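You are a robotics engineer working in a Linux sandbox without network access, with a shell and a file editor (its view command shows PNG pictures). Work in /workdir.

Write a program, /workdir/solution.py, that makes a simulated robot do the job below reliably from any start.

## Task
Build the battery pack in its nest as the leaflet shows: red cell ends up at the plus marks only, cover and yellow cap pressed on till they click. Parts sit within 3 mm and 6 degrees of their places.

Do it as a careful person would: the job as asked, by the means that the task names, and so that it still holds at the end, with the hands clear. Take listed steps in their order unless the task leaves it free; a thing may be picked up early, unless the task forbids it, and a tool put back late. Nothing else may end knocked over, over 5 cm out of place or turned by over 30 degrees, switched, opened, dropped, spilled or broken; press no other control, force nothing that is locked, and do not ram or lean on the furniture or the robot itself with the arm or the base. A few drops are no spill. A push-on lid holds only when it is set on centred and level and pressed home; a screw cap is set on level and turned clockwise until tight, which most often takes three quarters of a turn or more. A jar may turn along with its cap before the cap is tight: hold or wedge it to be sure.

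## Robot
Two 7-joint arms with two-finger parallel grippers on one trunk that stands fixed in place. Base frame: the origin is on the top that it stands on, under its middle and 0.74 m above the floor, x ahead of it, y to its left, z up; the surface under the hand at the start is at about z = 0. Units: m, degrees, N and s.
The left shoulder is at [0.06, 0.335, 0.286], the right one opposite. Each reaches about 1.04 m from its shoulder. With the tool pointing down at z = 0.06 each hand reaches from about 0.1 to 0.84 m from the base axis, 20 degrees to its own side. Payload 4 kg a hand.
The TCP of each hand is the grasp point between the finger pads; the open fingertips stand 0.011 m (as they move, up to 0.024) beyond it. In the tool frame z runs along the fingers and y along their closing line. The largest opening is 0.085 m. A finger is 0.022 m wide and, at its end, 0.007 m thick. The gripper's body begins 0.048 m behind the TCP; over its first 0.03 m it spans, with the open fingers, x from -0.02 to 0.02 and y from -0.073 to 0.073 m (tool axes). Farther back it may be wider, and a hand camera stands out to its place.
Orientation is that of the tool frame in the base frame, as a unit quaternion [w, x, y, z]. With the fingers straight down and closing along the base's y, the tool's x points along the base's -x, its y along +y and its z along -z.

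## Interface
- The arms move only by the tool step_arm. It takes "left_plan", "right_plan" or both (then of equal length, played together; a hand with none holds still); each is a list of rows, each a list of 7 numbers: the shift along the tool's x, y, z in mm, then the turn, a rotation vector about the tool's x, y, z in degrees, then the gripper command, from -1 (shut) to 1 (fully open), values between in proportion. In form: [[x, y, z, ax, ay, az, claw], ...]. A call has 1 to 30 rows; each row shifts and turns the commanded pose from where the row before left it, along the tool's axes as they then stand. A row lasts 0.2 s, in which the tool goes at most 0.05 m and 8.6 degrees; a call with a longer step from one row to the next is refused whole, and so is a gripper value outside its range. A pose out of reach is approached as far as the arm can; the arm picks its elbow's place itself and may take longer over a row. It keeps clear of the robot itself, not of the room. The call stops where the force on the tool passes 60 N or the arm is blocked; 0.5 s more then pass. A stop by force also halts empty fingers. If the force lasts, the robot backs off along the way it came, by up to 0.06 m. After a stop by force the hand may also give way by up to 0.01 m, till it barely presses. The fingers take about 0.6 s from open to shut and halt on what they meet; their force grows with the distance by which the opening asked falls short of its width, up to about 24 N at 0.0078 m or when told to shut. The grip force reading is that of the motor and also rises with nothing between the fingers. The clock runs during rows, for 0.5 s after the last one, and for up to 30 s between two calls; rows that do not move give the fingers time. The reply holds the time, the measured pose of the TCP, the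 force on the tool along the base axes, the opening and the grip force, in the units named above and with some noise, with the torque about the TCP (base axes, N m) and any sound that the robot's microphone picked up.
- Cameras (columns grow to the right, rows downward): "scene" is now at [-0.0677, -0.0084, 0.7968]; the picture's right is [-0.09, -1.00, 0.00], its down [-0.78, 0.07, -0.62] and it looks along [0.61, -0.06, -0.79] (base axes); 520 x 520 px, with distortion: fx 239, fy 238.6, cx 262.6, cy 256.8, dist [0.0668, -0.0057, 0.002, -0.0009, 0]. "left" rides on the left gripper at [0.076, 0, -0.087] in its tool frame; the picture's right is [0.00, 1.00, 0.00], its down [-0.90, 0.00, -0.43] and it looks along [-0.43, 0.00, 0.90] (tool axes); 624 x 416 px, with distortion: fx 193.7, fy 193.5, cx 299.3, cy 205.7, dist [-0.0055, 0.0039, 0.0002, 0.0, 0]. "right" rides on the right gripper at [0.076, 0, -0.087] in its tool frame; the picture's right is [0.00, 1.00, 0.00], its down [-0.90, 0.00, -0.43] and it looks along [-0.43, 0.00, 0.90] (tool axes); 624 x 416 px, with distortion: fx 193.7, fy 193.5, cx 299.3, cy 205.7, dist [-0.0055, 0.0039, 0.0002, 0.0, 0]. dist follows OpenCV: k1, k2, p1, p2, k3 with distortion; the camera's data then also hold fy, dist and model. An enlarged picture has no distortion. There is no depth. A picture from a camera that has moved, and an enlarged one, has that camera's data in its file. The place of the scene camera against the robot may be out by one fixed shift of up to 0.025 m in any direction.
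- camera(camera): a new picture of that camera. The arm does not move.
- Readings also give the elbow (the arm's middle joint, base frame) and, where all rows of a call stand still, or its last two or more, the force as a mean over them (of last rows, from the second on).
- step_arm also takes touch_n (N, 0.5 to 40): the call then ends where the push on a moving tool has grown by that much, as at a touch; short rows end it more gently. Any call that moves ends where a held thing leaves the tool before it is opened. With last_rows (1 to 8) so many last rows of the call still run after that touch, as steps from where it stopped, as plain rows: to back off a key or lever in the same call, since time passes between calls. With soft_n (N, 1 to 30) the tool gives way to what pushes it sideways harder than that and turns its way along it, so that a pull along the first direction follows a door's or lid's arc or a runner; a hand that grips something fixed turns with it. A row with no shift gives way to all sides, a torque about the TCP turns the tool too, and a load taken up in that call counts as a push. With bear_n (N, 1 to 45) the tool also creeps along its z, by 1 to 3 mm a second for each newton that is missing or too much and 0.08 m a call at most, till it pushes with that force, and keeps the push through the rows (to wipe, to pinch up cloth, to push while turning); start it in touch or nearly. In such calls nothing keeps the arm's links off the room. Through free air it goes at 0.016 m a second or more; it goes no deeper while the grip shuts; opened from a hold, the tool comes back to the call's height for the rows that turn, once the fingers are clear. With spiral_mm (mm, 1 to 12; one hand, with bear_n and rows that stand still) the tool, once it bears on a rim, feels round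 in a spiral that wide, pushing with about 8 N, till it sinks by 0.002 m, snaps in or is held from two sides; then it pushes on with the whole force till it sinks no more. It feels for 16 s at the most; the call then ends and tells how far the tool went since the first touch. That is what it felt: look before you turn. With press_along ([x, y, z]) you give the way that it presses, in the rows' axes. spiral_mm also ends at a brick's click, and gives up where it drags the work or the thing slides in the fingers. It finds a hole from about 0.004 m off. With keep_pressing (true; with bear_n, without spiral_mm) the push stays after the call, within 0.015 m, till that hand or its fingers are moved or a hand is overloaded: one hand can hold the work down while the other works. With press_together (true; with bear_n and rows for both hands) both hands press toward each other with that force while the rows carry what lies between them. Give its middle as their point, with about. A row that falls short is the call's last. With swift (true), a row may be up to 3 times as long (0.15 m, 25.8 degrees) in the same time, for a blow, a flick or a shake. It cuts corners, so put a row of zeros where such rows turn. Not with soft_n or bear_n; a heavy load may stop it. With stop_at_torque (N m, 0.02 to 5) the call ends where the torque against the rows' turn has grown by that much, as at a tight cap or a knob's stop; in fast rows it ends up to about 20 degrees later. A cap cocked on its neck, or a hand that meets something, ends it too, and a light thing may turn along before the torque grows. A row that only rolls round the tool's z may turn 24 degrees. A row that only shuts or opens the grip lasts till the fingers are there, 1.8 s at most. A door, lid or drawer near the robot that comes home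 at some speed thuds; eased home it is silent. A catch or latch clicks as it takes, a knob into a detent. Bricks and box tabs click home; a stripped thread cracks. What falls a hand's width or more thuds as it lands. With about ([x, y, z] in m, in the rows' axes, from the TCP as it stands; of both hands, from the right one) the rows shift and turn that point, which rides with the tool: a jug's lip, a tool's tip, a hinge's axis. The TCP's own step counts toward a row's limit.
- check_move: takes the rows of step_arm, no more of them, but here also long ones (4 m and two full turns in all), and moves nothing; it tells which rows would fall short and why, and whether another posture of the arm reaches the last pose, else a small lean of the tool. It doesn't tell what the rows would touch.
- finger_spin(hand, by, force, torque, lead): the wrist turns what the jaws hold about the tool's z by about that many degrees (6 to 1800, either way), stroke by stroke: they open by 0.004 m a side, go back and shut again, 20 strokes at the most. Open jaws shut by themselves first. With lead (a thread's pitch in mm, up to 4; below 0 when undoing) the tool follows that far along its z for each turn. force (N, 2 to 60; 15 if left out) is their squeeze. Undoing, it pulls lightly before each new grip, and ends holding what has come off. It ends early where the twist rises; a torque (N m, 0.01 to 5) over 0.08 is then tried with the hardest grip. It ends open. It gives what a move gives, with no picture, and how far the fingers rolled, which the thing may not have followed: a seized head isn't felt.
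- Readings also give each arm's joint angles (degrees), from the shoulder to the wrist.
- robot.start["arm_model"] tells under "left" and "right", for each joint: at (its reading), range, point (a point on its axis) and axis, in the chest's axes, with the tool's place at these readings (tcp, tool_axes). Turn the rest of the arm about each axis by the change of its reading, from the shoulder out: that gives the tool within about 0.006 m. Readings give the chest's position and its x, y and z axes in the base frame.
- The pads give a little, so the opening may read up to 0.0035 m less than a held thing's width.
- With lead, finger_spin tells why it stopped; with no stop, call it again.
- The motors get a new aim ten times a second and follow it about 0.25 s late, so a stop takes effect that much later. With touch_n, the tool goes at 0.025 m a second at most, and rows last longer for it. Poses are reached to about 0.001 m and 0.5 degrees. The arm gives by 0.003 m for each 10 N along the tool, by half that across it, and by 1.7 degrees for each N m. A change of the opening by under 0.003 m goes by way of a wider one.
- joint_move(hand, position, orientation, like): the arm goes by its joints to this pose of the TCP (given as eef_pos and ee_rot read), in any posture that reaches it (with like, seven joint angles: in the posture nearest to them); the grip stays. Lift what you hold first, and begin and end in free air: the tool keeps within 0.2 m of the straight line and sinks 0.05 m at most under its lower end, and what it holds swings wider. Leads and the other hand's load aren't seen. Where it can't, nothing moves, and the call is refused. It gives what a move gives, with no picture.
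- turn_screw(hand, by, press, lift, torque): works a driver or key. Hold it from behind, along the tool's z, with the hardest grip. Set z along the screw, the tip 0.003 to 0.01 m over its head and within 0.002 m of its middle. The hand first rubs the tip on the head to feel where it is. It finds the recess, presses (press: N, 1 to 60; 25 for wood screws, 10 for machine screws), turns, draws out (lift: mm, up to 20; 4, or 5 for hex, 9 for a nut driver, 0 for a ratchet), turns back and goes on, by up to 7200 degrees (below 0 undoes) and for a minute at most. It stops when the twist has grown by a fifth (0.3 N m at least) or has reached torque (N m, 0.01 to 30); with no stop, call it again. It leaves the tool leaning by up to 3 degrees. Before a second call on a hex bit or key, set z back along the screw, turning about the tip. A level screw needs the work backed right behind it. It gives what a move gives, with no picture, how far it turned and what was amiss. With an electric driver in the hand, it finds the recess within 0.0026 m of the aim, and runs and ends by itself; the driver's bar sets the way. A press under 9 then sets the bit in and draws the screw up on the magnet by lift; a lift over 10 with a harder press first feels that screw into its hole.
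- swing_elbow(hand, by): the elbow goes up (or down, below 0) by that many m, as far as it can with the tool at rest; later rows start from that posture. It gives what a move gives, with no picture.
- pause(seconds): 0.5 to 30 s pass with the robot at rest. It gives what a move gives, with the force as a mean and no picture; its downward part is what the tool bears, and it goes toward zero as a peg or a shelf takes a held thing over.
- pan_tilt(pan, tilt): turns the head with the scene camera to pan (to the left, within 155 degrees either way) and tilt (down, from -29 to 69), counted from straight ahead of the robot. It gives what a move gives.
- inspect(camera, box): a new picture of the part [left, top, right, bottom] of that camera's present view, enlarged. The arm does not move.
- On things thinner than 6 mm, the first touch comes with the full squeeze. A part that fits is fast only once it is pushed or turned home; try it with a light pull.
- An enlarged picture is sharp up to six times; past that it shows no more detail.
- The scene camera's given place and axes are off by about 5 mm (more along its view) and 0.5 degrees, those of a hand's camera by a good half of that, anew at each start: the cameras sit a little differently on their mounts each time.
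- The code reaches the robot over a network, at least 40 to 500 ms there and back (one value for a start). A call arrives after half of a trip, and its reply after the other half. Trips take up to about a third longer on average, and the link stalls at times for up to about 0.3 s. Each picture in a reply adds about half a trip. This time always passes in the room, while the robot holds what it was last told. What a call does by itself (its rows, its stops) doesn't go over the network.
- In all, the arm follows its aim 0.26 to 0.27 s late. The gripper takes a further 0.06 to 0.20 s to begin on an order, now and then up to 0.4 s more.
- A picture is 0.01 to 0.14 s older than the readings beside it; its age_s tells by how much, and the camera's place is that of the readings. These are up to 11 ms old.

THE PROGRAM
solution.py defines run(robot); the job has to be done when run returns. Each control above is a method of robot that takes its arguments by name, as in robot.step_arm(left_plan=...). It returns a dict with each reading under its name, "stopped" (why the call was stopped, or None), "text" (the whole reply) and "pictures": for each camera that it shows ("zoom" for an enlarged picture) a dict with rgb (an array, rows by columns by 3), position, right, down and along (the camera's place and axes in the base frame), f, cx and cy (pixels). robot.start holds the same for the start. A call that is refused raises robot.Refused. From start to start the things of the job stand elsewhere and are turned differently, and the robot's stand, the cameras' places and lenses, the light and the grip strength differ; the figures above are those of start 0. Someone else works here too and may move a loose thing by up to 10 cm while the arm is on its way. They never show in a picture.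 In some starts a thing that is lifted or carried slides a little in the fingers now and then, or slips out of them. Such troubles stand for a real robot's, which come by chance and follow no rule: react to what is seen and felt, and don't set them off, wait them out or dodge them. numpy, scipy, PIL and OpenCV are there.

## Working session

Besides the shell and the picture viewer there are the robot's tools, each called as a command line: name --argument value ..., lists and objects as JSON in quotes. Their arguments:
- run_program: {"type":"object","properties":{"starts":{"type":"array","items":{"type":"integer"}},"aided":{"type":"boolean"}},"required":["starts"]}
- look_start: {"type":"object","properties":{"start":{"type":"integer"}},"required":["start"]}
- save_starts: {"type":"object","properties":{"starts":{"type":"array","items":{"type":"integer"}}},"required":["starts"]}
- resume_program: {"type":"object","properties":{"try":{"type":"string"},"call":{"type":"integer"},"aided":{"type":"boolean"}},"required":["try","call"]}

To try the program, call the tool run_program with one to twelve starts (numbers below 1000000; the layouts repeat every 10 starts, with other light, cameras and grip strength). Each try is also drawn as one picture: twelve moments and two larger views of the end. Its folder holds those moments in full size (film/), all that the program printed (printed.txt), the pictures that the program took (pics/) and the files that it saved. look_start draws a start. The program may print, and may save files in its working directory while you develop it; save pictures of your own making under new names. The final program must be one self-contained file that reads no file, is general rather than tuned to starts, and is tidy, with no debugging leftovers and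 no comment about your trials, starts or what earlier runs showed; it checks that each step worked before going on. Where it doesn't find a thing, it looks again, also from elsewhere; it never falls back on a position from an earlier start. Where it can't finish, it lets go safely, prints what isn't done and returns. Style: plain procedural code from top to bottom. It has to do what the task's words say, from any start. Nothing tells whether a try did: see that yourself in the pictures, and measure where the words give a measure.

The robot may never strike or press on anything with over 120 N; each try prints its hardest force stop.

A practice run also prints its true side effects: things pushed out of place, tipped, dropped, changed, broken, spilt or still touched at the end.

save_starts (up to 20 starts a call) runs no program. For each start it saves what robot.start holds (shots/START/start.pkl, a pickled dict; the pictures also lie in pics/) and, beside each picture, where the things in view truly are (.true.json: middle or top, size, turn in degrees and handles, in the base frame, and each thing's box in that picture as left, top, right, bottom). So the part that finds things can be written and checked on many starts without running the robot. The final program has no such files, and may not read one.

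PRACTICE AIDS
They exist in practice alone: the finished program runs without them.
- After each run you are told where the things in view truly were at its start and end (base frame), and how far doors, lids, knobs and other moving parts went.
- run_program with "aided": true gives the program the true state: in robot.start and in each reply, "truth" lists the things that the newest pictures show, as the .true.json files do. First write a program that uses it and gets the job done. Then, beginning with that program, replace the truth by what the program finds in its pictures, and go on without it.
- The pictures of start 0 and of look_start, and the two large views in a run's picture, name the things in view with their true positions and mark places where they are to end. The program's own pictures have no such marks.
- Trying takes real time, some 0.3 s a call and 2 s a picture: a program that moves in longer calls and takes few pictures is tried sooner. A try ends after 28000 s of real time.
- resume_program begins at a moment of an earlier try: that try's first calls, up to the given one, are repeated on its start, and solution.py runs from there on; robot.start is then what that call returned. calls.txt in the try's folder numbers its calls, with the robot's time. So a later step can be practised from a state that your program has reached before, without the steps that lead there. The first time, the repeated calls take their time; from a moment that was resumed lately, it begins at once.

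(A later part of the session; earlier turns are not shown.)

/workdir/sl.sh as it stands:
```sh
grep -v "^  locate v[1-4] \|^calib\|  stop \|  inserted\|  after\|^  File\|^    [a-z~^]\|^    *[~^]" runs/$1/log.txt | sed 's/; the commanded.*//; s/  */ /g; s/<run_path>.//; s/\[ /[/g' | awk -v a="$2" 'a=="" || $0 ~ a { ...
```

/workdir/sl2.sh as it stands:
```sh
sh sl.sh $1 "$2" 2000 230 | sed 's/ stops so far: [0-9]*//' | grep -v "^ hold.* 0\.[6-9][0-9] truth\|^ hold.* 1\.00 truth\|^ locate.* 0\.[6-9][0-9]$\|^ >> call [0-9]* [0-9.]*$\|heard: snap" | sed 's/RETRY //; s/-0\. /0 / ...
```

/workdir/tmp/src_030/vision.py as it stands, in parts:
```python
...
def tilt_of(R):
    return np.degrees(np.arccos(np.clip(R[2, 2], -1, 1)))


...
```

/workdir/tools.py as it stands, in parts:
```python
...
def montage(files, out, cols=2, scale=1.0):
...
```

run_program --starts '[0,1,2,3,4,5,6,7,8,9]' --aided true

```text
start 0: the program ran to its end; ended at 1984 s after 831 calls; force stops 0; side effects: none; picture: runs/030_start0/film.png
truly, at the start (base frame, m): pack shell middle [0.387, -0.227, 0.012], turned 84.0 degrees; pack cell middle [0.462, -0.216, 0.039], turned 90.0 degrees; pack cell middle [0.462, -0.3, 0.039], turned 90.0 degrees; pack cell middle [0.462, -0.258, 0.039], turned 90.0 degrees; pack cell middle [0.462, -0.342, 0.039], turned 90.0 degrees; pack cell middle [0.462, -0.384, 0.039], turned 90.0 degrees; pack cell middle [0.508, -0.258, 0.039], turned 90.0 degrees; pack cell middle [0.508, -0.216, 0.039], turned 90.0 degrees; pack cell middle [0.508, -0.3, 0.039], turned 90.0 degrees; pack cell middle [0.508, -0.342, 0.039], turned 90.0 degrees; pack cell middle [0.508, -0.384, 0.039], turned 90.0 degrees; cell frame middle [0.355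, -0.433, 0.008], turned 55.0 degrees; narrow bus plate middle [0.524, 0.086, 0.012], turned 86.0 degrees; wide bus plate middle [0.528, 0.138, 0.012], turned 86.0 degrees; wide bus plate middle [0.532, 0.198, 0.012], turned 86.0 degrees; protection board middle [0.4, 0.163, 0.011], turned 76.0 degrees
truly, at the end (base frame, m): pack shell middle [0.426, -0.05, 0.02], turned 90.0 degrees; pack cell middle [0.413, -0.093, 0.043], turned 90.0 degrees; pack cell middle [0.413, -0.05, 0.043], turned 91.0 degrees; pack cell middle [0.438, -0.072, 0.043], turned 90.0 degrees; pack cell middle [0.438, -0.028, 0.043], turned 89.0 degrees; pack cell middle [0.413, -0.007, 0.043], turned 14.0 degrees; pack cell middle [0.438, -0.093, 0.043], turned 90.0 degrees; pack cell middle [0.413, -0.072, 0.043], turned -56.0 degrees; pack cell middle [0.413, -0.028, 0.043], turned 146.0 degrees; pack cell middle [0.438, -0.05, 0.043], turned 90.0 degrees; pack cell middle [0.438, -0.007, 0.043], turned 90.0 degrees; cell frame middle [0.426, -0.05, 0.074], turned 90.0 degrees; narrow bus plate middle [0.426, -0.093, 0.085], turned 90.0 degrees; wide bus plate middle [0.425, -0.06, 0.085], turned -90.0 degrees; wide bus plate middle [0.426, -0.018, 0.085], turned 90.0 degrees; protection board middle [0.426, -0.05, 0.092], turned 90.0 degrees
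cell 5: the held thing left the tool
cell 6: the held thing left the tool
cell 8: the held thing left the tool
cell 8: the fingers met something beside the cell 8
cell 8: the fingers met something beside the cell 8
cell 8: the fingers met something beside the cell 8
narrow plate: the held thing left the tool
wide plate: the held thing left the tool
other wide plate: the held thing left the tool
board: the held thing left the tool
spring: the held thing left the tool

start 1: the program ran to its end; ended at 2036 s after 879 calls; force stops 0; side effects: none; picture: runs/030_start1/film.png
truly, at the start (base frame, m): pack shell middle [0.389, -0.217, 0.012], turned 107.0 degrees; pack cell middle [0.462, -0.216, 0.039], turned 90.0 degrees; pack cell middle [0.462, -0.3, 0.039], turned 90.0 degrees; pack cell middle [0.462, -0.258, 0.039], turned 90.0 degrees; pack cell middle [0.462, -0.342, 0.039], turned 90.0 degrees; pack cell middle [0.462, -0.384, 0.039], turned 90.0 degrees; pack cell middle [0.508, -0.258, 0.039], turned 90.0 degrees; pack cell middle [0.508, -0.216, 0.039], turned 90.0 degrees; pack cell middle [0.508, -0.3, 0.039], turned 90.0 degrees; pack cell middle [0.508, -0.342, 0.039], turned 90.0 degrees; pack cell middle [0.508, -0.384, 0.039], turned 90.0 degrees; cell frame middle [0.285, -0.274, 0.008], turned 93.0 degrees; narrow bus plate middle [0.562, 0.079, 0.012], turned 91.0 degrees; wide bus plate middle [0.561, 0.131, 0.012], turned 91.0 degrees; wide bus plate middle [0.56, 0.192, 0.012], turned 91.0 degrees; protection board middle [0.404, 0.148, 0.011], turned 65.0 degrees
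truly, at the end (base frame, m): pack shell middle [0.425, -0.05, 0.02], turned 90.0 degrees; pack cell middle [0.413, -0.093, 0.043], turned 91.0 degrees; pack cell middle [0.413, -0.051, 0.043], turned 90.0 degrees; pack cell middle [0.438, -0.071, 0.043], turned 91.0 degrees; pack cell middle [0.438, -0.029, 0.043], turned 90.0 degrees; pack cell middle [0.438, -0.093, 0.043], turned 90.0 degrees; pack cell middle [0.413, -0.071, 0.043], turned 90.0 degrees; pack cell middle [0.412, -0.029, 0.043], turned 90.0 degrees; pack cell middle [0.438, -0.05, 0.043], turned -76.0 degrees; pack cell middle [0.438, -0.007, 0.043], turned 90.0 degrees; cell frame middle [0.425, -0.05, 0.074], turned 90.0 degrees; narrow bus plate middle [0.426, -0.093, 0.085], turned -90.0 degrees; wide bus plate middle [0.426, -0.061, 0.085], turned 90.0 degrees; wide bus plate middle [0.426, -0.018, 0.085], turned 90.0 degrees; protection board middle [0.426, -0.05, 0.092], turned 90.0 degrees; latch spring middle [0.426, -0.007, 0.089], turned 2.0 degrees
cell 9: the held thing left the tool
frame: the held thing left the tool
narrow plate: the held thing left the tool
board: the held thing left the tool
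board: the board is not to be found
button: the held thing left the tool
cap: the held thing left the tool

start 2: the program ran to its end; ended at 1697 s after 746 calls; force stops 0; side effects: none; picture: runs/030_start2/film.png
truly, at the start (base frame, m): pack shell middle [0.382, -0.235, 0.012], turned 107.0 degrees; pack cell middle [0.462, -0.216, 0.039], turned 90.0 degrees; pack cell middle [0.462, -0.3, 0.039], turned 90.0 degrees; pack cell middle [0.462, -0.258, 0.039], turned 90.0 degrees; pack cell middle [0.462, -0.342, 0.039], turned 90.0 degrees; pack cell middle [0.462, -0.384, 0.039], turned 90.0 degrees; pack cell middle [0.508, -0.258, 0.039], turned 90.0 degrees; pack cell middle [0.508, -0.216, 0.039], turned 90.0 degrees; pack cell middle [0.508, -0.3, 0.039], turned 90.0 degrees; pack cell middle [0.508, -0.342, 0.039], turned 90.0 degrees; pack cell middle [0.508, -0.384, 0.039], turned 90.0 degrees; cell frame middle [0.336, -0.385, 0.008], turned 101.0 degrees; narrow bus plate middle [0.472, 0.159, 0.012], turned 72.0 degrees; wide bus plate middle [0.489, 0.208, 0.012], turned 72.0 degrees; wide bus plate middle [0.508, 0.266, 0.012], turned 72.0 degrees; protection board middle [0.362, 0.177, 0.011], turned 90.0 degrees
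truly, at the end (base frame, m): pack shell middle [0.425, -0.05, 0.02], turned 90.0 degrees; pack cell middle [0.413, -0.093, 0.043], turned 91.0 degrees; pack cell middle [0.413, -0.05, 0.043], turned 90.0 degrees; pack cell middle [0.437, -0.071, 0.043], turned 90.0 degrees; pack cell middle [0.438, -0.028, 0.043], turned 90.0 degrees; pack cell middle [0.413, -0.007, 0.043], turned 90.0 degrees; pack cell middle [0.437, -0.093, 0.043], turned 90.0 degrees; pack cell middle [0.412, -0.071, 0.043], turned -79.0 degrees; pack cell middle [0.413, -0.028, 0.043], turned 90.0 degrees; pack cell middle [0.438, -0.05, 0.043], turned 90.0 degrees; pack cell middle [0.438, -0.007, 0.043], turned 100.0 degrees; cell frame middle [0.425, -0.05, 0.074], turned 90.0 degrees; narrow bus plate middle [0.425, -0.093, 0.085], turned 90.0 degrees; wide bus plate middle [0.425, -0.061, 0.085], turned 90.0 degrees; wide bus plate middle [0.426, -0.019, 0.085], turned 90.0 degrees; protection board middle [0.425, -0.052, 0.092], turned 90.0 degrees
cell 6: the held thing left the tool
frame: stopped in row 9 (right hand): the held thing left the tool; the commanded pose is now the measured one
narrow plate: the held thing left the tool
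other wide plate: the held thing left the tool
spring: the held thing left the tool
cover: the held thing left the tool
cover: stopped in row 28 (left hand): the held thing left the tool; the commanded pose is now the measured one
cover: stopped in row 23 (left hand): the held thing left the tool; the commanded pose is now the measured one
Not finished: the cover could not be set in

start 3: the program ran to its end; ended at 1506 s after 654 calls; force stops 0; side effects: none; picture: runs/030_start3/film.png
truly, at the start (base frame, m): pack shell middle [0.35, -0.228, 0.012], turned 101.0 degrees; pack cell middle [0.462, -0.216, 0.039], turned 90.0 degrees; pack cell middle [0.462, -0.3, 0.039], turned 90.0 degrees; pack cell middle [0.462, -0.258, 0.039], turned 90.0 degrees; pack cell middle [0.462, -0.342, 0.039], turned 90.0 degrees; pack cell middle [0.462, -0.384, 0.039], turned 90.0 degrees; pack cell middle [0.508, -0.258, 0.039], turned 90.0 degrees; pack cell middle [0.508, -0.216, 0.039], turned 90.0 degrees; pack cell middle [0.508, -0.3, 0.039], turned 90.0 degrees; pack cell middle [0.508, -0.342, 0.039], turned 90.0 degrees; pack cell middle [0.508, -0.384, 0.039], turned 90.0 degrees; cell frame middle [0.327, -0.415, 0.008], turned 122.0 degrees; narrow bus plate middle [0.56, 0.082, 0.012], turned 98.0 degrees; wide bus plate middle [0.552, 0.133, 0.012], turned 98.0 degrees; wide bus plate middle [0.543, 0.193, 0.012], turned 98.0 degrees; protection board middle [0.37, 0.169, 0.011], turned 79.0 degrees
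truly, at the end (base frame, m): pack shell middle [0.426, -0.05, 0.02], turned 90.0 degrees; pack cell middle [0.413, -0.093, 0.043], turned 91.0 degrees; pack cell middle [0.413, -0.05, 0.043], turned 90.0 degrees; pack cell middle [0.438, -0.071, 0.043], turned 90.0 degrees; pack cell middle [0.438, -0.028, 0.043], turned 90.0 degrees; pack cell middle [0.413, -0.007, 0.043], turned 90.0 degrees; pack cell middle [0.438, -0.093, 0.043], turned 90.0 degrees; pack cell middle [0.413, -0.071, 0.043], turned 91.0 degrees; pack cell middle [0.413, -0.028, 0.043], turned 90.0 degrees; pack cell middle [0.438, -0.05, 0.043], turned 90.0 degrees; pack cell middle [0.438, -0.007, 0.043], turned 91.0 degrees; cell frame middle [0.425, -0.05, 0.074], turned 90.0 degrees; narrow bus plate middle [0.426, -0.093, 0.085], turned 90.0 degrees; wide bus plate middle [0.425, -0.061, 0.085], turned 90.0 degrees; wide bus plate middle [0.425, -0.019, 0.085], turned 90.0 degrees; protection board middle [0.425, -0.051, 0.092], turned 91.0 degrees
other wide plate: the held thing left the tool
spring: the held thing left the tool
cover: the held thing left the tool
cap: the held thing left the tool

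start 4: the program ran to its end; ended at 1010 s after 367 calls; force stops 0; side effects: bp cell21 on the floor; picture: runs/030_start4/film.png
truly, at the start (base frame, m): pack shell middle [0.386, -0.237, 0.012], turned 83.0 degrees; pack cell middle [0.462, -0.216, 0.039], turned 90.0 degrees; pack cell middle [0.462, -0.3, 0.039], turned 90.0 degrees; pack cell middle [0.462, -0.258, 0.039], turned 90.0 degrees; pack cell middle [0.462, -0.342, 0.039], turned 90.0 degrees; pack cell middle [0.462, -0.384, 0.039], turned 90.0 degrees; pack cell middle [0.508, -0.258, 0.039], turned 90.0 degrees; pack cell middle [0.508, -0.216, 0.039], turned 90.0 degrees; pack cell middle [0.508, -0.3, 0.039], turned 90.0 degrees; pack cell middle [0.508, -0.342, 0.039], turned 90.0 degrees; pack cell middle [0.508, -0.384, 0.039], turned 90.0 degrees; cell frame middle [0.252, -0.367, 0.008], turned 93.0 degrees; narrow bus plate middle [0.55, 0.006, 0.012], turned 91.0 degrees; wide bus plate middle [0.549, 0.058, 0.012], turned 91.0 degrees; wide bus plate middle [0.549, 0.119, 0.012], turned 91.0 degrees; protection board middle [0.408, 0.138, 0.011], turned 86.0 degrees
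truly, at the end (base frame, m): pack shell middle [0.424, -0.05, 0.02], turned 90.0 degrees; pack cell middle [0.412, -0.093, 0.044], turned 90.0 degrees; pack cell middle [0.462, -0.3, 0.039], turned 90.0 degrees; pack cell middle [0.462, -0.258, 0.039], turned 90.0 degrees; pack cell middle [0.462, -0.342, 0.039], turned 90.0 degrees; pack cell middle [0.462, -0.384, 0.039], turned 90.0 degrees; pack cell middle [1.029, -0.237, -0.731], turned 81.0 degrees; pack cell middle [0.508, -0.216, 0.039], turned 90.0 degrees; pack cell middle [0.508, -0.3, 0.039], turned 90.0 degrees; pack cell middle [0.508, -0.342, 0.039], turned 90.0 degrees; pack cell middle [0.508, -0.384, 0.039], turned 90.0 degrees; cell frame middle [0.252, -0.367, 0.008], turned 93.0 degrees; narrow bus plate middle [0.55, 0.006, 0.012], turned 91.0 degrees; wide bus plate middle [0.549, 0.058, 0.012], turned 91.0 degrees; wide bus plate middle [0.549, 0.119, 0.012], turned 91.0 degrees; protection board middle [0.408, 0.137, 0.011], turned 86.0 degrees
cell 7: the held thing left the tool
cell 7: the fingers met something beside the cell 7
cell 7: the cell 7 is not to be found
cell 7: the cell 7 is not to be found
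Not finished: the cell 7 could not be set in

start 5: the program ran to its end; ended at 707 s after 398 calls; force stops 0; side effects: none; picture: runs/030_start5/film.png
truly, at the start (base frame, m): pack shell middle [0.375, -0.123, 0.012], turned 98.0 degrees; pack cell middle [0.462, -0.116, 0.039], turned 90.0 degrees; pack cell middle [0.462, -0.2, 0.039], turned 90.0 degrees; pack cell middle [0.462, -0.158, 0.039], turned 90.0 degrees; pack cell middle [0.462, -0.242, 0.039], turned 90.0 degrees; pack cell middle [0.462, -0.284, 0.039], turned 90.0 degrees; pack cell middle [0.508, -0.158, 0.039], turned 90.0 degrees; pack cell middle [0.508, -0.116, 0.039], turned 90.0 degrees; pack cell middle [0.508, -0.2, 0.039], turned 90.0 degrees; pack cell middle [0.508, -0.242, 0.039], turned 90.0 degrees; pack cell middle [0.508, -0.284, 0.039], turned 90.0 degrees; cell frame middle [0.326, -0.311, 0.008], turned 77.0 degrees; narrow bus plate middle [0.558, 0.243, 0.012], turned 97.0 degrees; wide bus plate middle [0.552, 0.294, 0.012], turned 97.0 degrees; wide bus plate middle [0.544, 0.355, 0.012], turned 97.0 degrees; protection board middle [0.367, 0.227, 0.011], turned 77.0 degrees
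truly, at the end (base frame, m): pack shell middle [0.425, 0.051, 0.02], turned 90.0 degrees; pack cell middle [0.413, 0.007, 0.043], turned 46.0 degrees; pack cell middle [0.413, 0.05, 0.043], turned 90.0 degrees; pack cell middle [0.438, 0.029, 0.043], turned 45.0 degrees; pack cell middle [0.438, 0.072, 0.043], turned 90.0 degrees; pack cell middle [0.413, 0.093, 0.043], turned 91.0 degrees; pack cell middle [0.438, 0.007, 0.043], turned 91.0 degrees; pack cell middle [0.413, 0.029, 0.043], turned 45.0 degrees; pack cell middle [0.413, 0.072, 0.043], turned 90.0 degrees; pack cell middle [0.438, 0.05, 0.043], turned 90.0 degrees; pack cell middle [0.438, 0.093, 0.043], turned 89.0 degrees; cell frame middle [0.426, 0.051, 0.074], turned 90.0 degrees; narrow bus plate middle [0.425, 0.008, 0.085], turned 90.0 degrees; wide bus plate middle [0.426, 0.04, 0.085], turned 90.0 degrees; wide bus plate middle [0.425, 0.083, 0.085], turned 90.0 degrees; protection board middle [0.426, 0.051, 0.092], turned 90.0 degrees
wide plate: the held thing left the tool

start 6: the program ran to its end; ended at 1760 s after 704 calls; force stops 0; side effects: none; picture: runs/030_start6/film.png
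truly, at the start (base frame, m): pack shell middle [0.38, -0.096, 0.012], turned 90.0 degrees; pack cell middle [0.462, -0.116, 0.039], turned 90.0 degrees; pack cell middle [0.462, -0.2, 0.039], turned 90.0 degrees; pack cell middle [0.462, -0.158, 0.039], turned 90.0 degrees; pack cell middle [0.462, -0.242, 0.039], turned 90.0 degrees; pack cell middle [0.462, -0.284, 0.039], turned 90.0 degrees; pack cell middle [0.508, -0.158, 0.039], turned 90.0 degrees; pack cell middle [0.508, -0.116, 0.039], turned 90.0 degrees; pack cell middle [0.508, -0.2, 0.039], turned 90.0 degrees; pack cell middle [0.508, -0.242, 0.039], turned 90.0 degrees; pack cell middle [0.508, -0.284, 0.039], turned 90.0 degrees; cell frame middle [0.367, -0.31, 0.008], turned 90.0 degrees; narrow bus plate middle [0.483, 0.256, 0.012], turned 78.0 degrees; wide bus plate middle [0.494, 0.307, 0.012], turned 78.0 degrees; wide bus plate middle [0.506, 0.367, 0.012], turned 78.0 degrees; protection board middle [0.365, 0.255, 0.011], turned 93.0 degrees
truly, at the end (base frame, m): pack shell middle [0.425, 0.05, 0.02], turned 90.0 degrees; pack cell middle [0.413, 0.007, 0.043], turned 12.0 degrees; pack cell middle [0.413, 0.05, 0.043], turned 90.0 degrees; pack cell middle [0.438, 0.029, 0.043], turned 45.0 degrees; pack cell middle [0.438, 0.071, 0.043], turned 90.0 degrees; pack cell middle [0.413, 0.093, 0.043], turned 99.0 degrees; pack cell middle [0.438, 0.007, 0.043], turned 90.0 degrees; pack cell middle [0.413, 0.029, 0.043], turned 44.0 degrees; pack cell middle [0.413, 0.072, 0.043], turned 90.0 degrees; pack cell middle [0.438, 0.05, 0.043], turned 90.0 degrees; pack cell middle [0.438, 0.093, 0.043], turned 90.0 degrees; cell frame middle [0.425, 0.05, 0.074], turned 90.0 degrees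; narrow bus plate middle [0.425, 0.007, 0.085], turned 90.0 degrees; wide bus plate middle [0.425, 0.039, 0.085], turned 89.0 degrees; wide bus plate middle [0.425, 0.081, 0.085], turned 90.0 degrees; protection board middle [0.425, 0.049, 0.092], turned 90.0 degrees
cell 1: the held thing left the tool
other wide plate: the held thing left the tool
board: the held thing left the tool
cover: the held thing left the tool
cover: stopped in row 22 (left hand): the arm was blocked (upper arm on something outside); the commanded pose is now the measured one
cap: the held thing left the tool

start 7: the program ran to its end; ended at 1312 s after 564 calls; force stops 0; side effects: none; picture: runs/030_start7/film.png
truly, at the start (base frame, m): pack shell middle [0.348, -0.064, 0.012], turned 114.0 degrees; pack cell middle [0.462, -0.116, 0.039], turned 90.0 degrees; pack cell middle [0.462, -0.2, 0.039], turned 90.0 degrees; pack cell middle [0.462, -0.158, 0.039], turned 90.0 degrees; pack cell middle [0.462, -0.242, 0.039], turned 90.0 degrees; pack cell middle [0.462, -0.284, 0.039], turned 90.0 degrees; pack cell middle [0.508, -0.158, 0.039], turned 90.0 degrees; pack cell middle [0.508, -0.116, 0.039], turned 90.0 degrees; pack cell middle [0.508, -0.2, 0.039], turned 90.0 degrees; pack cell middle [0.508, -0.242, 0.039], turned 90.0 degrees; pack cell middle [0.508, -0.284, 0.039], turned 90.0 degrees; cell frame middle [0.289, -0.313, 0.008], turned 79.0 degrees; narrow bus plate middle [0.461, 0.245, 0.012], turned 87.0 degrees; wide bus plate middle [0.463, 0.297, 0.012], turned 87.0 degrees; wide bus plate middle [0.466, 0.358, 0.012], turned 87.0 degrees; protection board middle [0.328, 0.158, 0.011], turned 97.0 degrees
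truly, at the end (base frame, m): pack shell middle [0.425, 0.05, 0.02], turned 90.0 degrees; pack cell middle [0.413, 0.007, 0.043], turned 45.0 degrees; pack cell middle [0.413, 0.05, 0.043], turned 90.0 degrees; pack cell middle [0.438, 0.028, 0.043], turned 46.0 degrees; pack cell middle [0.438, 0.071, 0.043], turned 88.0 degrees; pack cell middle [0.413, 0.093, 0.043], turned 90.0 degrees; pack cell middle [0.438, 0.007, 0.043], turned 90.0 degrees; pack cell middle [0.413, 0.028, 0.043], turned 44.0 degrees; pack cell middle [0.413, 0.072, 0.043], turned 89.0 degrees; pack cell middle [0.438, 0.05, 0.043], turned 89.0 degrees; pack cell middle [0.438, 0.093, 0.043], turned -17.0 degrees; cell frame middle [0.425, 0.05, 0.074], turned 90.0 degrees; narrow bus plate middle [0.425, 0.007, 0.085], turned 90.0 degrees; wide bus plate middle [0.424, 0.04, 0.085], turned 90.0 degrees; wide bus plate middle [0.425, 0.082, 0.085], turned 90.0 degrees; protection board middle [0.425, 0.049, 0.092], turned 90.0 degrees
cell 10: the held thing left the tool
frame: the held thing left the tool
other wide plate: the held thing left the tool
cap: the held thing left the tool
cap: it found no way there; nothing moved

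start 8: the program ran to its end; ended at 1361 s after 642 calls; force stops 0; side effects: none; picture: runs/030_start8/film.png
truly, at the start (base frame, m): pack shell middle [0.384, -0.244, 0.012], turned 74.0 degrees; pack cell middle [0.462, -0.216, 0.039], turned 90.0 degrees; pack cell middle [0.462, -0.3, 0.039], turned 90.0 degrees; pack cell middle [0.462, -0.258, 0.039], turned 90.0 degrees; pack cell middle [0.462, -0.342, 0.039], turned 90.0 degrees; pack cell middle [0.462, -0.384, 0.039], turned 90.0 degrees; pack cell middle [0.508, -0.258, 0.039], turned 90.0 degrees; pack cell middle [0.508, -0.216, 0.039], turned 90.0 degrees; pack cell middle [0.508, -0.3, 0.039], turned 90.0 degrees; pack cell middle [0.508, -0.342, 0.039], turned 90.0 degrees; pack cell middle [0.508, -0.384, 0.039], turned 90.0 degrees; cell frame middle [0.275, -0.351, 0.008], turned 72.0 degrees; narrow bus plate middle [0.562, 0.07, 0.012], turned 113.0 degrees; wide bus plate middle [0.542, 0.118, 0.012], turned 113.0 degrees; wide bus plate middle [0.518, 0.174, 0.012], turned 113.0 degrees; protection board middle [0.365, 0.099, 0.011], turned 83.0 degrees
truly, at the end (base frame, m): pack shell middle [0.425, -0.05, 0.02], turned 90.0 degrees; pack cell middle [0.412, -0.093, 0.043], turned 93.0 degrees; pack cell middle [0.412, -0.05, 0.043], turned 89.0 degrees; pack cell middle [0.437, -0.072, 0.043], turned 90.0 degrees; pack cell middle [0.437, -0.029, 0.043], turned 88.0 degrees; pack cell middle [0.413, -0.007, 0.043], turned 90.0 degrees; pack cell middle [0.437, -0.093, 0.043], turned 92.0 degrees; pack cell middle [0.412, -0.071, 0.043], turned 87.0 degrees; pack cell middle [0.412, -0.028, 0.043], turned 90.0 degrees; pack cell middle [0.437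, -0.05, 0.043], turned 91.0 degrees; pack cell middle [0.438, -0.007, 0.043], turned 88.0 degrees; cell frame middle [0.425, -0.05, 0.074], turned 89.0 degrees; narrow bus plate middle [0.425, -0.092, 0.085], turned 90.0 degrees; wide bus plate middle [0.425, -0.061, 0.085], turned 90.0 degrees; wide bus plate middle [0.426, -0.019, 0.085], turned 89.0 degrees; protection board middle [0.426, -0.051, 0.092], turned 89.0 degrees
narrow plate: the held thing left the tool
board: the held thing left the tool
cover: the held thing left the tool
cover: the fingers did not close on the cover

start 9: the program ran to its end; ended at 1702 s after 774 calls; force stops 0; side effects: none; picture: runs/030_start9/film.png
truly, at the start (base frame, m): pack shell middle [0.328, -0.332, 0.012], turned 105.0 degrees; pack cell middle [0.462, -0.316, 0.039], turned 90.0 degrees; pack cell middle [0.462, -0.4, 0.039], turned 90.0 degrees; pack cell middle [0.462, -0.358, 0.039], turned 90.0 degrees; pack cell middle [0.462, -0.442, 0.039], turned 90.0 degrees; pack cell middle [0.462, -0.484, 0.039], turned 90.0 degrees; pack cell middle [0.508, -0.358, 0.039], turned 90.0 degrees; pack cell middle [0.508, -0.316, 0.039], turned 90.0 degrees; pack cell middle [0.508, -0.4, 0.039], turned 90.0 degrees; pack cell middle [0.508, -0.442, 0.039], turned 90.0 degrees; pack cell middle [0.508, -0.484, 0.039], turned 90.0 degrees; cell frame middle [0.336, -0.5, 0.008], turned 59.0 degrees; narrow bus plate middle [0.504, -0.004, 0.012], turned 85.0 degrees; wide bus plate middle [0.508, 0.048, 0.012], turned 85.0 degrees; wide bus plate middle [0.513, 0.109, 0.012], turned 85.0 degrees; protection board middle [0.374, 0.059, 0.011], turned 76.0 degrees
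truly, at the end (base frame, m): pack shell middle [0.425, -0.15, 0.02], turned 90.0 degrees; pack cell middle [0.413, -0.192, 0.043], turned 90.0 degrees; pack cell middle [0.413, -0.15, 0.043], turned 90.0 degrees; pack cell middle [0.438, -0.171, 0.043], turned 90.0 degrees; pack cell middle [0.438, -0.128, 0.043], turned 90.0 degrees; pack cell middle [0.412, -0.107, 0.043], turned 146.0 degrees; pack cell middle [0.438, -0.192, 0.043], turned 90.0 degrees; pack cell middle [0.413, -0.171, 0.043], turned 90.0 degrees; pack cell middle [0.413, -0.128, 0.043], turned 13.0 degrees; pack cell middle [0.438, -0.149, 0.043], turned -122.0 degrees; pack cell middle [0.437, -0.106, 0.043], turned 90.0 degrees; cell frame middle [0.425, -0.15, 0.074], turned 90.0 degrees; narrow bus plate middle [0.425, -0.193, 0.085], turned 90.0 degrees; wide bus plate middle [0.425, -0.161, 0.085], turned 90.0 degrees; wide bus plate middle [0.425, -0.119, 0.085], turned 90.0 degrees; protection board middle [0.425, -0.152, 0.092], turned 90.0 degrees
shell: the held thing left the tool
cell 9: the held thing left the tool
cell 5: the held thing left the tool
cell 5: the fingers met something beside the cell 5
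cell 5: the fingers met something beside the cell 5
cell 5: the fingers met something beside the cell 5
cell 5: the fingers met something beside the cell 5
cell 8: the held thing left the tool
spring: the held thing left the tool
spring: the fingers met something beside the spring
spring: the fingers met something beside the spring
spring: the fingers met something beside the spring
spring: the fingers met something beside the spring
spring: the fingers met something beside the spring
spring: the fingers met something beside the spring
spring: the fingers met something beside the spring
spring: the fingers met something beside the spring
spring: the fingers met something beside the spring
Not finished: the spring could not be set in
```

```bash
cd /workdir; echo == 2; sh sl2.sh 030_start2 "^cover" 60 | cut -c1-190; echo == 4;  sh sl2.sh 030_start4 "^cell 7" 14 | cut -c1-190
```

```text
== 2
cover call 508 t 1095.4
 picked left psi 74 grip [0 0 61.9] held [0.5 0 61.8] w 56.0 f 24.8 lean 0 
 INJECT drop cover f 0.99 row 21 25
 Trouble: the held thing left the tool call 516
 measure v155 cover [425.9 -49.8 104.5][0.1 -0.2 90.2] -> [405.5 -48.2 78.2][-168.1 1.7 89.3] tilt 168 share 0.27 truth pack cell [15.5 -0.7 2.9] tilt 0 yaw 90.0
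 go_home right [-2 42 -73 86 40 82 95]
 hunt v163 cover [342.2 177.5 29.9][78.6 -3 88 ] 0.54
 measure v167 cover [342.2 177.5 29.9][78.6 -3 88 ] -> [408 174 38.2][-98.5 0.1 89.4] tilt 99 share 0.65 truth pack cell [43.6 -181.4 10.6] tilt 0 yaw 90.0
 picked left psi 267 grip [47.7 -15.9 39 ] held [-14.7 39 48.2] w 73.8 f 24.9 lean 56 rest 90
 hold v171 [0.4 0.1 -0.1] [-0.3 0.5 0 ] 0.52 truth-est [-7.3 -495.3 -59.2] tilt 0
 set_down [392.4 460.4 56.6][-135 -90 0] got [-0.2 -0.8 1 ]
 measure v175 cover [392.4 460.4 56.6][-135 -90 0] -> [439.4 506.1 56.5][33.8 89.9 -104.2] tilt 90 share 0.75 truth pack cell [2.6 -487 -13.5] tilt 0 yaw 90.0
 picked left psi 222 grip [-56.4 0 39 ] held [38.4 0 56.9] w 55.9 f 24.2 lean 0 rest 90
 set_down [447.6 460.4 56.6][-135 90 0] got [-0.6 -0.2 -0.2]
 measure v182 cover [447.6 460.4 56.6][-135 90 0] -> [397.7 510 57.2][137.9 89.9 92.7] tilt 90 share 0.72 truth pack cell [-12.2 -489.3 -14.2] tilt 0 yaw 90.0
 picked left psi 135 grip [-52.8 0 69.4] held [-26.3 0 82.9] w 55.9 f 24.6 lean 35 rest 0
 set_down [420 488 0][0 0 -45] got [0.6 -0.4 1 ]
 go_home left [-101 36 -46 110 -33 62 122]
 measure v189 cover [420 488 0][0 0 -45] -> [420.4 487.4 0.1][0 0 -45.1] tilt 0 share 0.80 truth pack cell [-7.4 -494.4 3.9] tilt 0 yaw 90.0
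 picked left psi 315 grip [0 0 61.9] held [-0.2 0 62 ] w 56.1 f 24.5 lean 0 
 >> call 628 1404.5 stopped in row 28 (left hand): the held thing left the tool
 Trouble: stopped in row 28 (left hand): the held thing left the tool
 measure v195 cover [423 70 19.3][0.2 0.1 140.4] -> [413.6 117.5 27.8][-90 0.4 176.2] tilt 90 share 0.72 truth pack cell [2 -85.6 15.1] tilt 0 yaw 90.0
 picked left psi 176 grip [-46.2 -17.7 39 ] held [-20.3 -39 45.3] w 74.2 f 24.5 lean 45 rest 90
 set_down [459 532 56.6][-180 90 0] got [0.3 0.2 1.3]
 go_home left [-62 44 -22 72 -17 98 134]
 measure v203 cover [459 532 56.6][-180 90 0] -> [388.1 532.5 56.5][1 -89.9 179.1] tilt 90 share 0.75 truth pack cell [10.9 -539.6 -13.5] tilt 0 yaw 100.0
 picked left psi 180 grip [50.6 0 72.1] held [-15.1 0 87.1] w 56.0 f 24.6 lean 45 rest 0
 set_down [420 488 0][0 0 135] got [-0.6 0.4 8.2]
 go_home left [-88 25 -32 110 -35 64 122]
 measure v210 cover [420 488 0][0 0 135] -> [419 488.5 77.7][-180 -0.2 -45 ] tilt 180 share 0.83 truth pack cell [-6.1 -495.5 4.3] tilt 0 yaw 90.0
 picked left psi 314 grip [-52.8 0 8.6] held [-37.8 0 38.9] w 56.0 f 24.4 lean 55 rest 90
 set_down [436.4 504.4 56.6][-45 90 0] got [-0.1 0 0.3]
 go_home left [54 4 71 129 35 22 -58]
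 measure v217 cover [436.4 504.4 56.6][-45 90 0] -> [437.3 504.2 56.9][-53.7 89.9 -8.6] tilt 90 share 0.72 truth pack cell [-26.9 -538.8 -14 ] tilt 0 yaw 100.0
 picked left psi 225 grip [-52.8 0 69.4] held [-26.8 0 83.6] w 56.0 f 24.5 lean 35 rest 0
 >> call 716 1637.9 stopped in row 23 (left hand): the held thing left the tool
 Trouble: stopped in row 23 (left hand): the held thing left the tool
 measure v223 cover [382.5 525.4 34.2][0.3 36.8 -45.1] -> [401.3 527.6 56.7][173.2 89.9 140.6] tilt 90 share 0.83 truth pack cell [3.8 -513.6 -13.7] tilt 0 yaw 100.0
 picked left psi 148 grip [-52.8 0 69.4] held [-26.8 0 82.4] w 56.2 f 24.7 lean 35 rest 0
 set_down [420 488 0][0 0 -45] got [0.6 0.1 0.6]
END 741 1696.7 real 2247
== 4
cell 7 call 62 t 145.3
 locate v21 plus cell [508.2 -257.8 6 ][0 0 0] 1.00
 picked right psi 180 grip [0 0 74.4] held [0.1 0 75.2] w 18.6 f 21.1 lean 0 
 INJECT drop cell 7 f 0.94 row 8 12
 >> call 70 164.6 heard: thud, thud
 Trouble: the held thing left the tool call 70
 measure v25 cell 7 [439.5 -93.1 32.1][0 0.1 89.9] -> [426.6 -98.4 24.6][-6.2 4.1 90 ] tilt 7 share 0.20 truth pack cell [-11.1 3.1 -12.8] tilt 0 yaw 90.0
 hunt v33 plus cell [461.6 -257.5 13.1][0.2 -0.5 118.1] 0.23
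 measure v37 cell 7 [461.6 -257.5 13.1][0.2 -0.5 118.1] -> [462.4 -255.8 6.3][-0.8 -1.6 103.9] tilt 2 share 0.00 truth pack cell [-0.1 -1.2 0.2] tilt 180 yaw 90.0
 hunt v33 plus cell [510.4 -301.2 8.1][-0.3 -3 -17.1] 0.22
 go_home right [-38 46 -88 96 46 85 86]
 measure v41 cell 7 [510.4 -301.2 8.1][-0.3 -3 -17.1] -> [505.4 -304 6.3][-4.6 1.2 -19 ] tilt 5 share 0.00 truth pack cell [1.1 1.8 0.3] tilt 180 yaw 90.0
 hunt v33 plus cell [462.1 -343.3 10.4][-1.6 0.8 50 ] 0.22
 measure v45 cell 7 [462.1 -343.3 10.4][-1.6 0.8 50 ] -> [459.1 -346.3 5.7][-1.1 5.3 46.6] tilt 5 share 0.00 truth pack cell [1.3 1.6 0.9] tilt 180 yaw 90.0
```

```bash
cd /workdir && echo == 9; sh sl2.sh 030_start9 "^spring" 22 | cut -c1-190; echo == 6;  sh sl2.sh 030_start6 "^cover" 24 | cut -c1-220; echo == 7;  sh sl2.sh 030_start7 "^cap" 14 | cut -c1-190
```

```text
== 9
spring call 598 t 1302.8
 picked left psi 180 grip [4 0 28] held [3.6 0 27.4] w 10.5 f 37.8 lean 0 
 INJECT drop spring f 0.84 row 11 17
 Trouble: the held thing left the tool call 609
 measure v178 spring [432.4 -86.5 32.5][-0.2 0 97.3] -> [450.2 -47.8 6.8][-165.2 -90 0 ] tilt 90 share 0.52 truth pack cell [-19 -59.7 36.2] tilt 0 yaw 90.0
 measure v182 spring [450.2 -47.8 6.8][-165.2 -90 0 ] -> [461.7 -45 6.4][11.1 -90 0 ] tilt 90 share 0.59 truth pack cell [-18.8 -59.9 36.6] tilt 0 yaw 90.0
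 Trouble: the fingers met something beside the spring call 635
 measure v188 spring [450.7 -47.7 6.4][90 -82.7 108.4] -> [461.9 -44.7 6.8][12.6 -90 0 ] tilt 90 share 0.58 truth pack cell [-19 -60 36.2] tilt 0 yaw 90.0
 Trouble: the fingers met something beside the spring call 651
 measure v194 spring [450.8 -47.9 6.8][90 -84 108.6] -> [451.5 -46.7 5.7][-171.7 -90 0 ] tilt 90 share 0.57 truth pack cell [-20.5 -60.1 37.3] tilt 0 yaw 90.0
 go_home right [-2 50 -81 81 50 89 91]
 Trouble: the fingers met something beside the spring call 670
 measure v200 spring [450.7 -47.9 5.7][90 -86.1 102.1] -> [450.4 -47.4 6.4][-166.2 -90 0 ] tilt 90 share 0.61 truth pack cell [-19.2 -60 36.6] tilt 0 yaw 90.0
 Trouble: the fingers met something beside the spring call 686
 measure v206 spring [450.5 -47 6.4][-90 -82.8 -83.4] -> [451.4 -46.8 6 ][-169.4 -90 0 ] tilt 90 share 0.59 truth pack cell [-20.3 -60.3 37 ] tilt 0 yaw 90.0
 Trouble: the fingers met something beside the spring call 702
 measure v212 spring [450.5 -47.3 6 ][-90 -87.3 -82.1] -> [462.2 -44.5 6.8][14.3 -90 0 ] tilt 90 share 0.62 truth pack cell [-19.3 -60 36.2] tilt 0 yaw 90.0
 Trouble: the fingers met something beside the spring call 718
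 measure v218 spring [461 -43.8 6.8][90 -86.3 -72 ] -> [461.9 -44.8 6.3][12.8 -90 0 ] tilt 90 share 0.53 truth pack cell [-19.1 -59.9 36.7] tilt 0 yaw 90.0
 Trouble: the fingers met something beside the spring call 733
 measure v224 spring [450.8 -46.9 6.3][-90 -86 -81.3] -> [450.2 -47 6.3][-170.2 -90 0 ] tilt 90 share 0.54 truth pack cell [-19.1 -60 36.7] tilt 0 yaw 90.0
 Trouble: the fingers met something beside the spring call 749
== 6
cover call 433 t 1013.3
 picked left psi 68 grip [0 0 61.9] held [0 0 62.3] w 56.4 f 38.7 lean 0 
 INJECT drop cover f 0.85 row 13 19
 Trouble: the held thing left the tool call 441
 measure v123 cover [416.3 77.5 105.4][-0.1 -0.2 88.3] -> [323.2 173.6 97.9][-176 -0.6 89.4] tilt 176 share 0.36 truth pack cell [91.5 -81 -16 ] tilt 0 yaw 99.0
 measure v131 cover [310.2 170.6 75.7][-175.8 -1.8 89.3] -> [309.4 170.1 78.3][179.7 -1.9 88.7] tilt 178 share 0.70 truth pack cell [102.3 -78.4 3.7] tilt 0 yaw 99.0
 picked left psi 269 grip [52.8 0 8.6] held [-37.5 0 38.1] w 56.0 f 38.7 lean 53 rest 90
 set_down [392.4 592.4 56.6][-135 -90 0] got [-0.5 -0.2 1.3]
 go_home left [23 2 59 129 14 16 -21]
 measure v138 cover [392.4 592.4 56.6][-135 -90 0] -> [441 642.1 56.9][-19.5 89.9 -154.5] tilt 90 share 0.73 truth pack cell [-1.4 -521.5 -13.9] tilt 0 yaw 99.0
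 picked left psi 225 grip [-52.8 0 69.4] held [26.8 0 83.5] w 56.2 f 38.5 lean 35 rest 0
 set_down [420 620 0][0 0 -45] got [0.1 0 8.6]
 go_home left [-61 41 23 86 -55 99 -38]
 measure v145 cover [420 620 0][0 0 -45] -> [420.5 620 78 ][-180 0.1 -44.3] tilt 180 share 0.85 truth pack cell [-8.5 -527 4 ] tilt 0 yaw 99.0
 picked left psi 316 grip [-52.8 0 8.6] held [-37.7 0 37.5] w 56.1 f 38.3 lean 55 rest 90
 hold v148 [0.1 -0.1 0.1] [0.1 0.2 0 ] 0.58 truth-est [-28.3 -527.1 -63.5] tilt 0
 set_down [436.4 592.4 56.6][-45 90 0] got [0.1 -0.5 1 ]
 go_home left [20 9 56 124 -5 17 -7]
 measure v152 cover [436.4 592.4 56.6][-45 90 0] -> [436.7 592.2 56.9][167 -89.9 58.1] tilt 90 share 0.72 truth pack cell [-27.2 -526.8 -13.8] tilt 0 yaw 90.0
 picked left psi 225 grip [52.8 0 69.4] held [-26.9 0 83 ] w 55.8 f 38.5 lean 35 rest 0
 >> call 544 1339.1 the left upper arm leant on something, up to 47 N stopped in row 22 (left hand): the arm was blocked (upper arm on something outside)
 Trouble: stopped in row 22 (left hand): the arm was blocked (upper arm on something outside)
 >> call 547 1345.9 the left upper arm leant on something, up to 70 N stopped in row 11 (left hand): the arm was blocked (upper arm on something outside)
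 set_down [420 620 0][0 0 180] got [-5.8 6.3 81.3]
== 7
cap call 447 t 1024.9
 locate v118 cap none 0.00
 measure v126 cap [534.7 -448 14.8][-178.8 20.9 -69.9] -> [534.7 -446.1 0 ][0 0 108.4] tilt 0 share 1.00 truth pack cell [-96.7 453.1 36.9] tilt 0 yaw 90.0
 locate v127 cap [534.4 -446 0 ][0 0 108.3] 1.00
 picked right psi 289 grip [0 0 25] held [0.5 0 24.7] w 44.8 f 39.1 lean 0 
 INJECT drop cap f 0.79 row 15 23
 Trouble: the held thing left the tool call 476
 measure v132 cap [445.5 -60.4 0.5][0.2 0 -86.6] -> [421.3 -54.1 13 ][-179.2 -2.2 -90.9] tilt 178 share 0.83 truth pack cell [-8.4 61.3 36.1] tilt 0 yaw 45.0
 picked right psi 88 grip [9.1 0 -12.1] held [-0.7 0 15.4] w 44.7 f 39.4 lean 33 rest 90
 set_down [547.7 -396.3 14.3][-135 -90 0] got [-1.2 -0.2 2 ]
 go_home right [-83 46 -68 111 -21 31 92]
 go_home right [-83 46 -68 111 -21 32 92]
 measure v139 cap [547.7 -396.3 14.3][-135 -90 0] -> [546.6 -396.5 14.6][-6.7 -89.5 -128.5] tilt 89 share 0.97 truth pack cell [-112.9 399.2 28.3] tilt 0 yaw 90.0
 picked right psi 225 grip [12.5 0 17.4] held [-7.2 0 19.8] w 44.9 f 39.8 lean 34 rest 0
```

```bash
cd /workdir && grep -A1 "stopped in row" runs/030_start9/log.txt | grep -v "^--" | tail -22 | cut -c1-170 | grep "stop " ; grep -n "RETRY.*met something" runs/030_start9/log.txt | head -0; cat > tmp/t.py <<'E'
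exec(open('tmp/pi.py').read())
run='030_start9'
ims=[cv2.resize(lv(run,n)['rgb'],(450,300)) for n in (179,183,184,189,190,195)]
for n in (183,184,189,190,195,196): v=lv(run,n); print(n,v['hand'],v['tool'][0],'lean %.0f'%tilt_of(-v['tool'][1]),v['tool'][1][:,2],v['tool'][1][:,1],v['w'])
run='030_start2'
ims+=[cv2.resize(lv(run,n)['rgb'],(450,300)) for n in (200,201,202,203,216,217)]
montage(ims,'tmp/m.png',3,1)
E
timeout 300 python tmp/t.py
```

```text
183 right [455.3 -42.5 142.6] lean 0 [-0.  0. -1.] [ 1.   -0.07 -0.  ] 24.1
184 right [455.7 -41.   61.6] lean 4 [ 0.02 -0.07 -1.  ] [1.   0.   0.02] 24.1
189 left [456.  -35.2 141.8] lean 1 [-0.01  0.   -1.  ] [ 1.   -0.04 -0.01] 24.299999999999997
190 left [455.8 -34.1  59.7] lean 3 [ 0.   -0.05 -1.  ] [1.   0.02 0.  ] 24.299999999999997
195 right [456.8 -43.7 141.6] lean 0 [-0. -0. -1.] [ 0.99 -0.12 -0.  ] 23.900000000000002
196 right [456.3 -41.7  54.9] lean 3 [ 0.   -0.05 -1.  ] [ 1.   -0.08  0.01] 23.900000000000002
```

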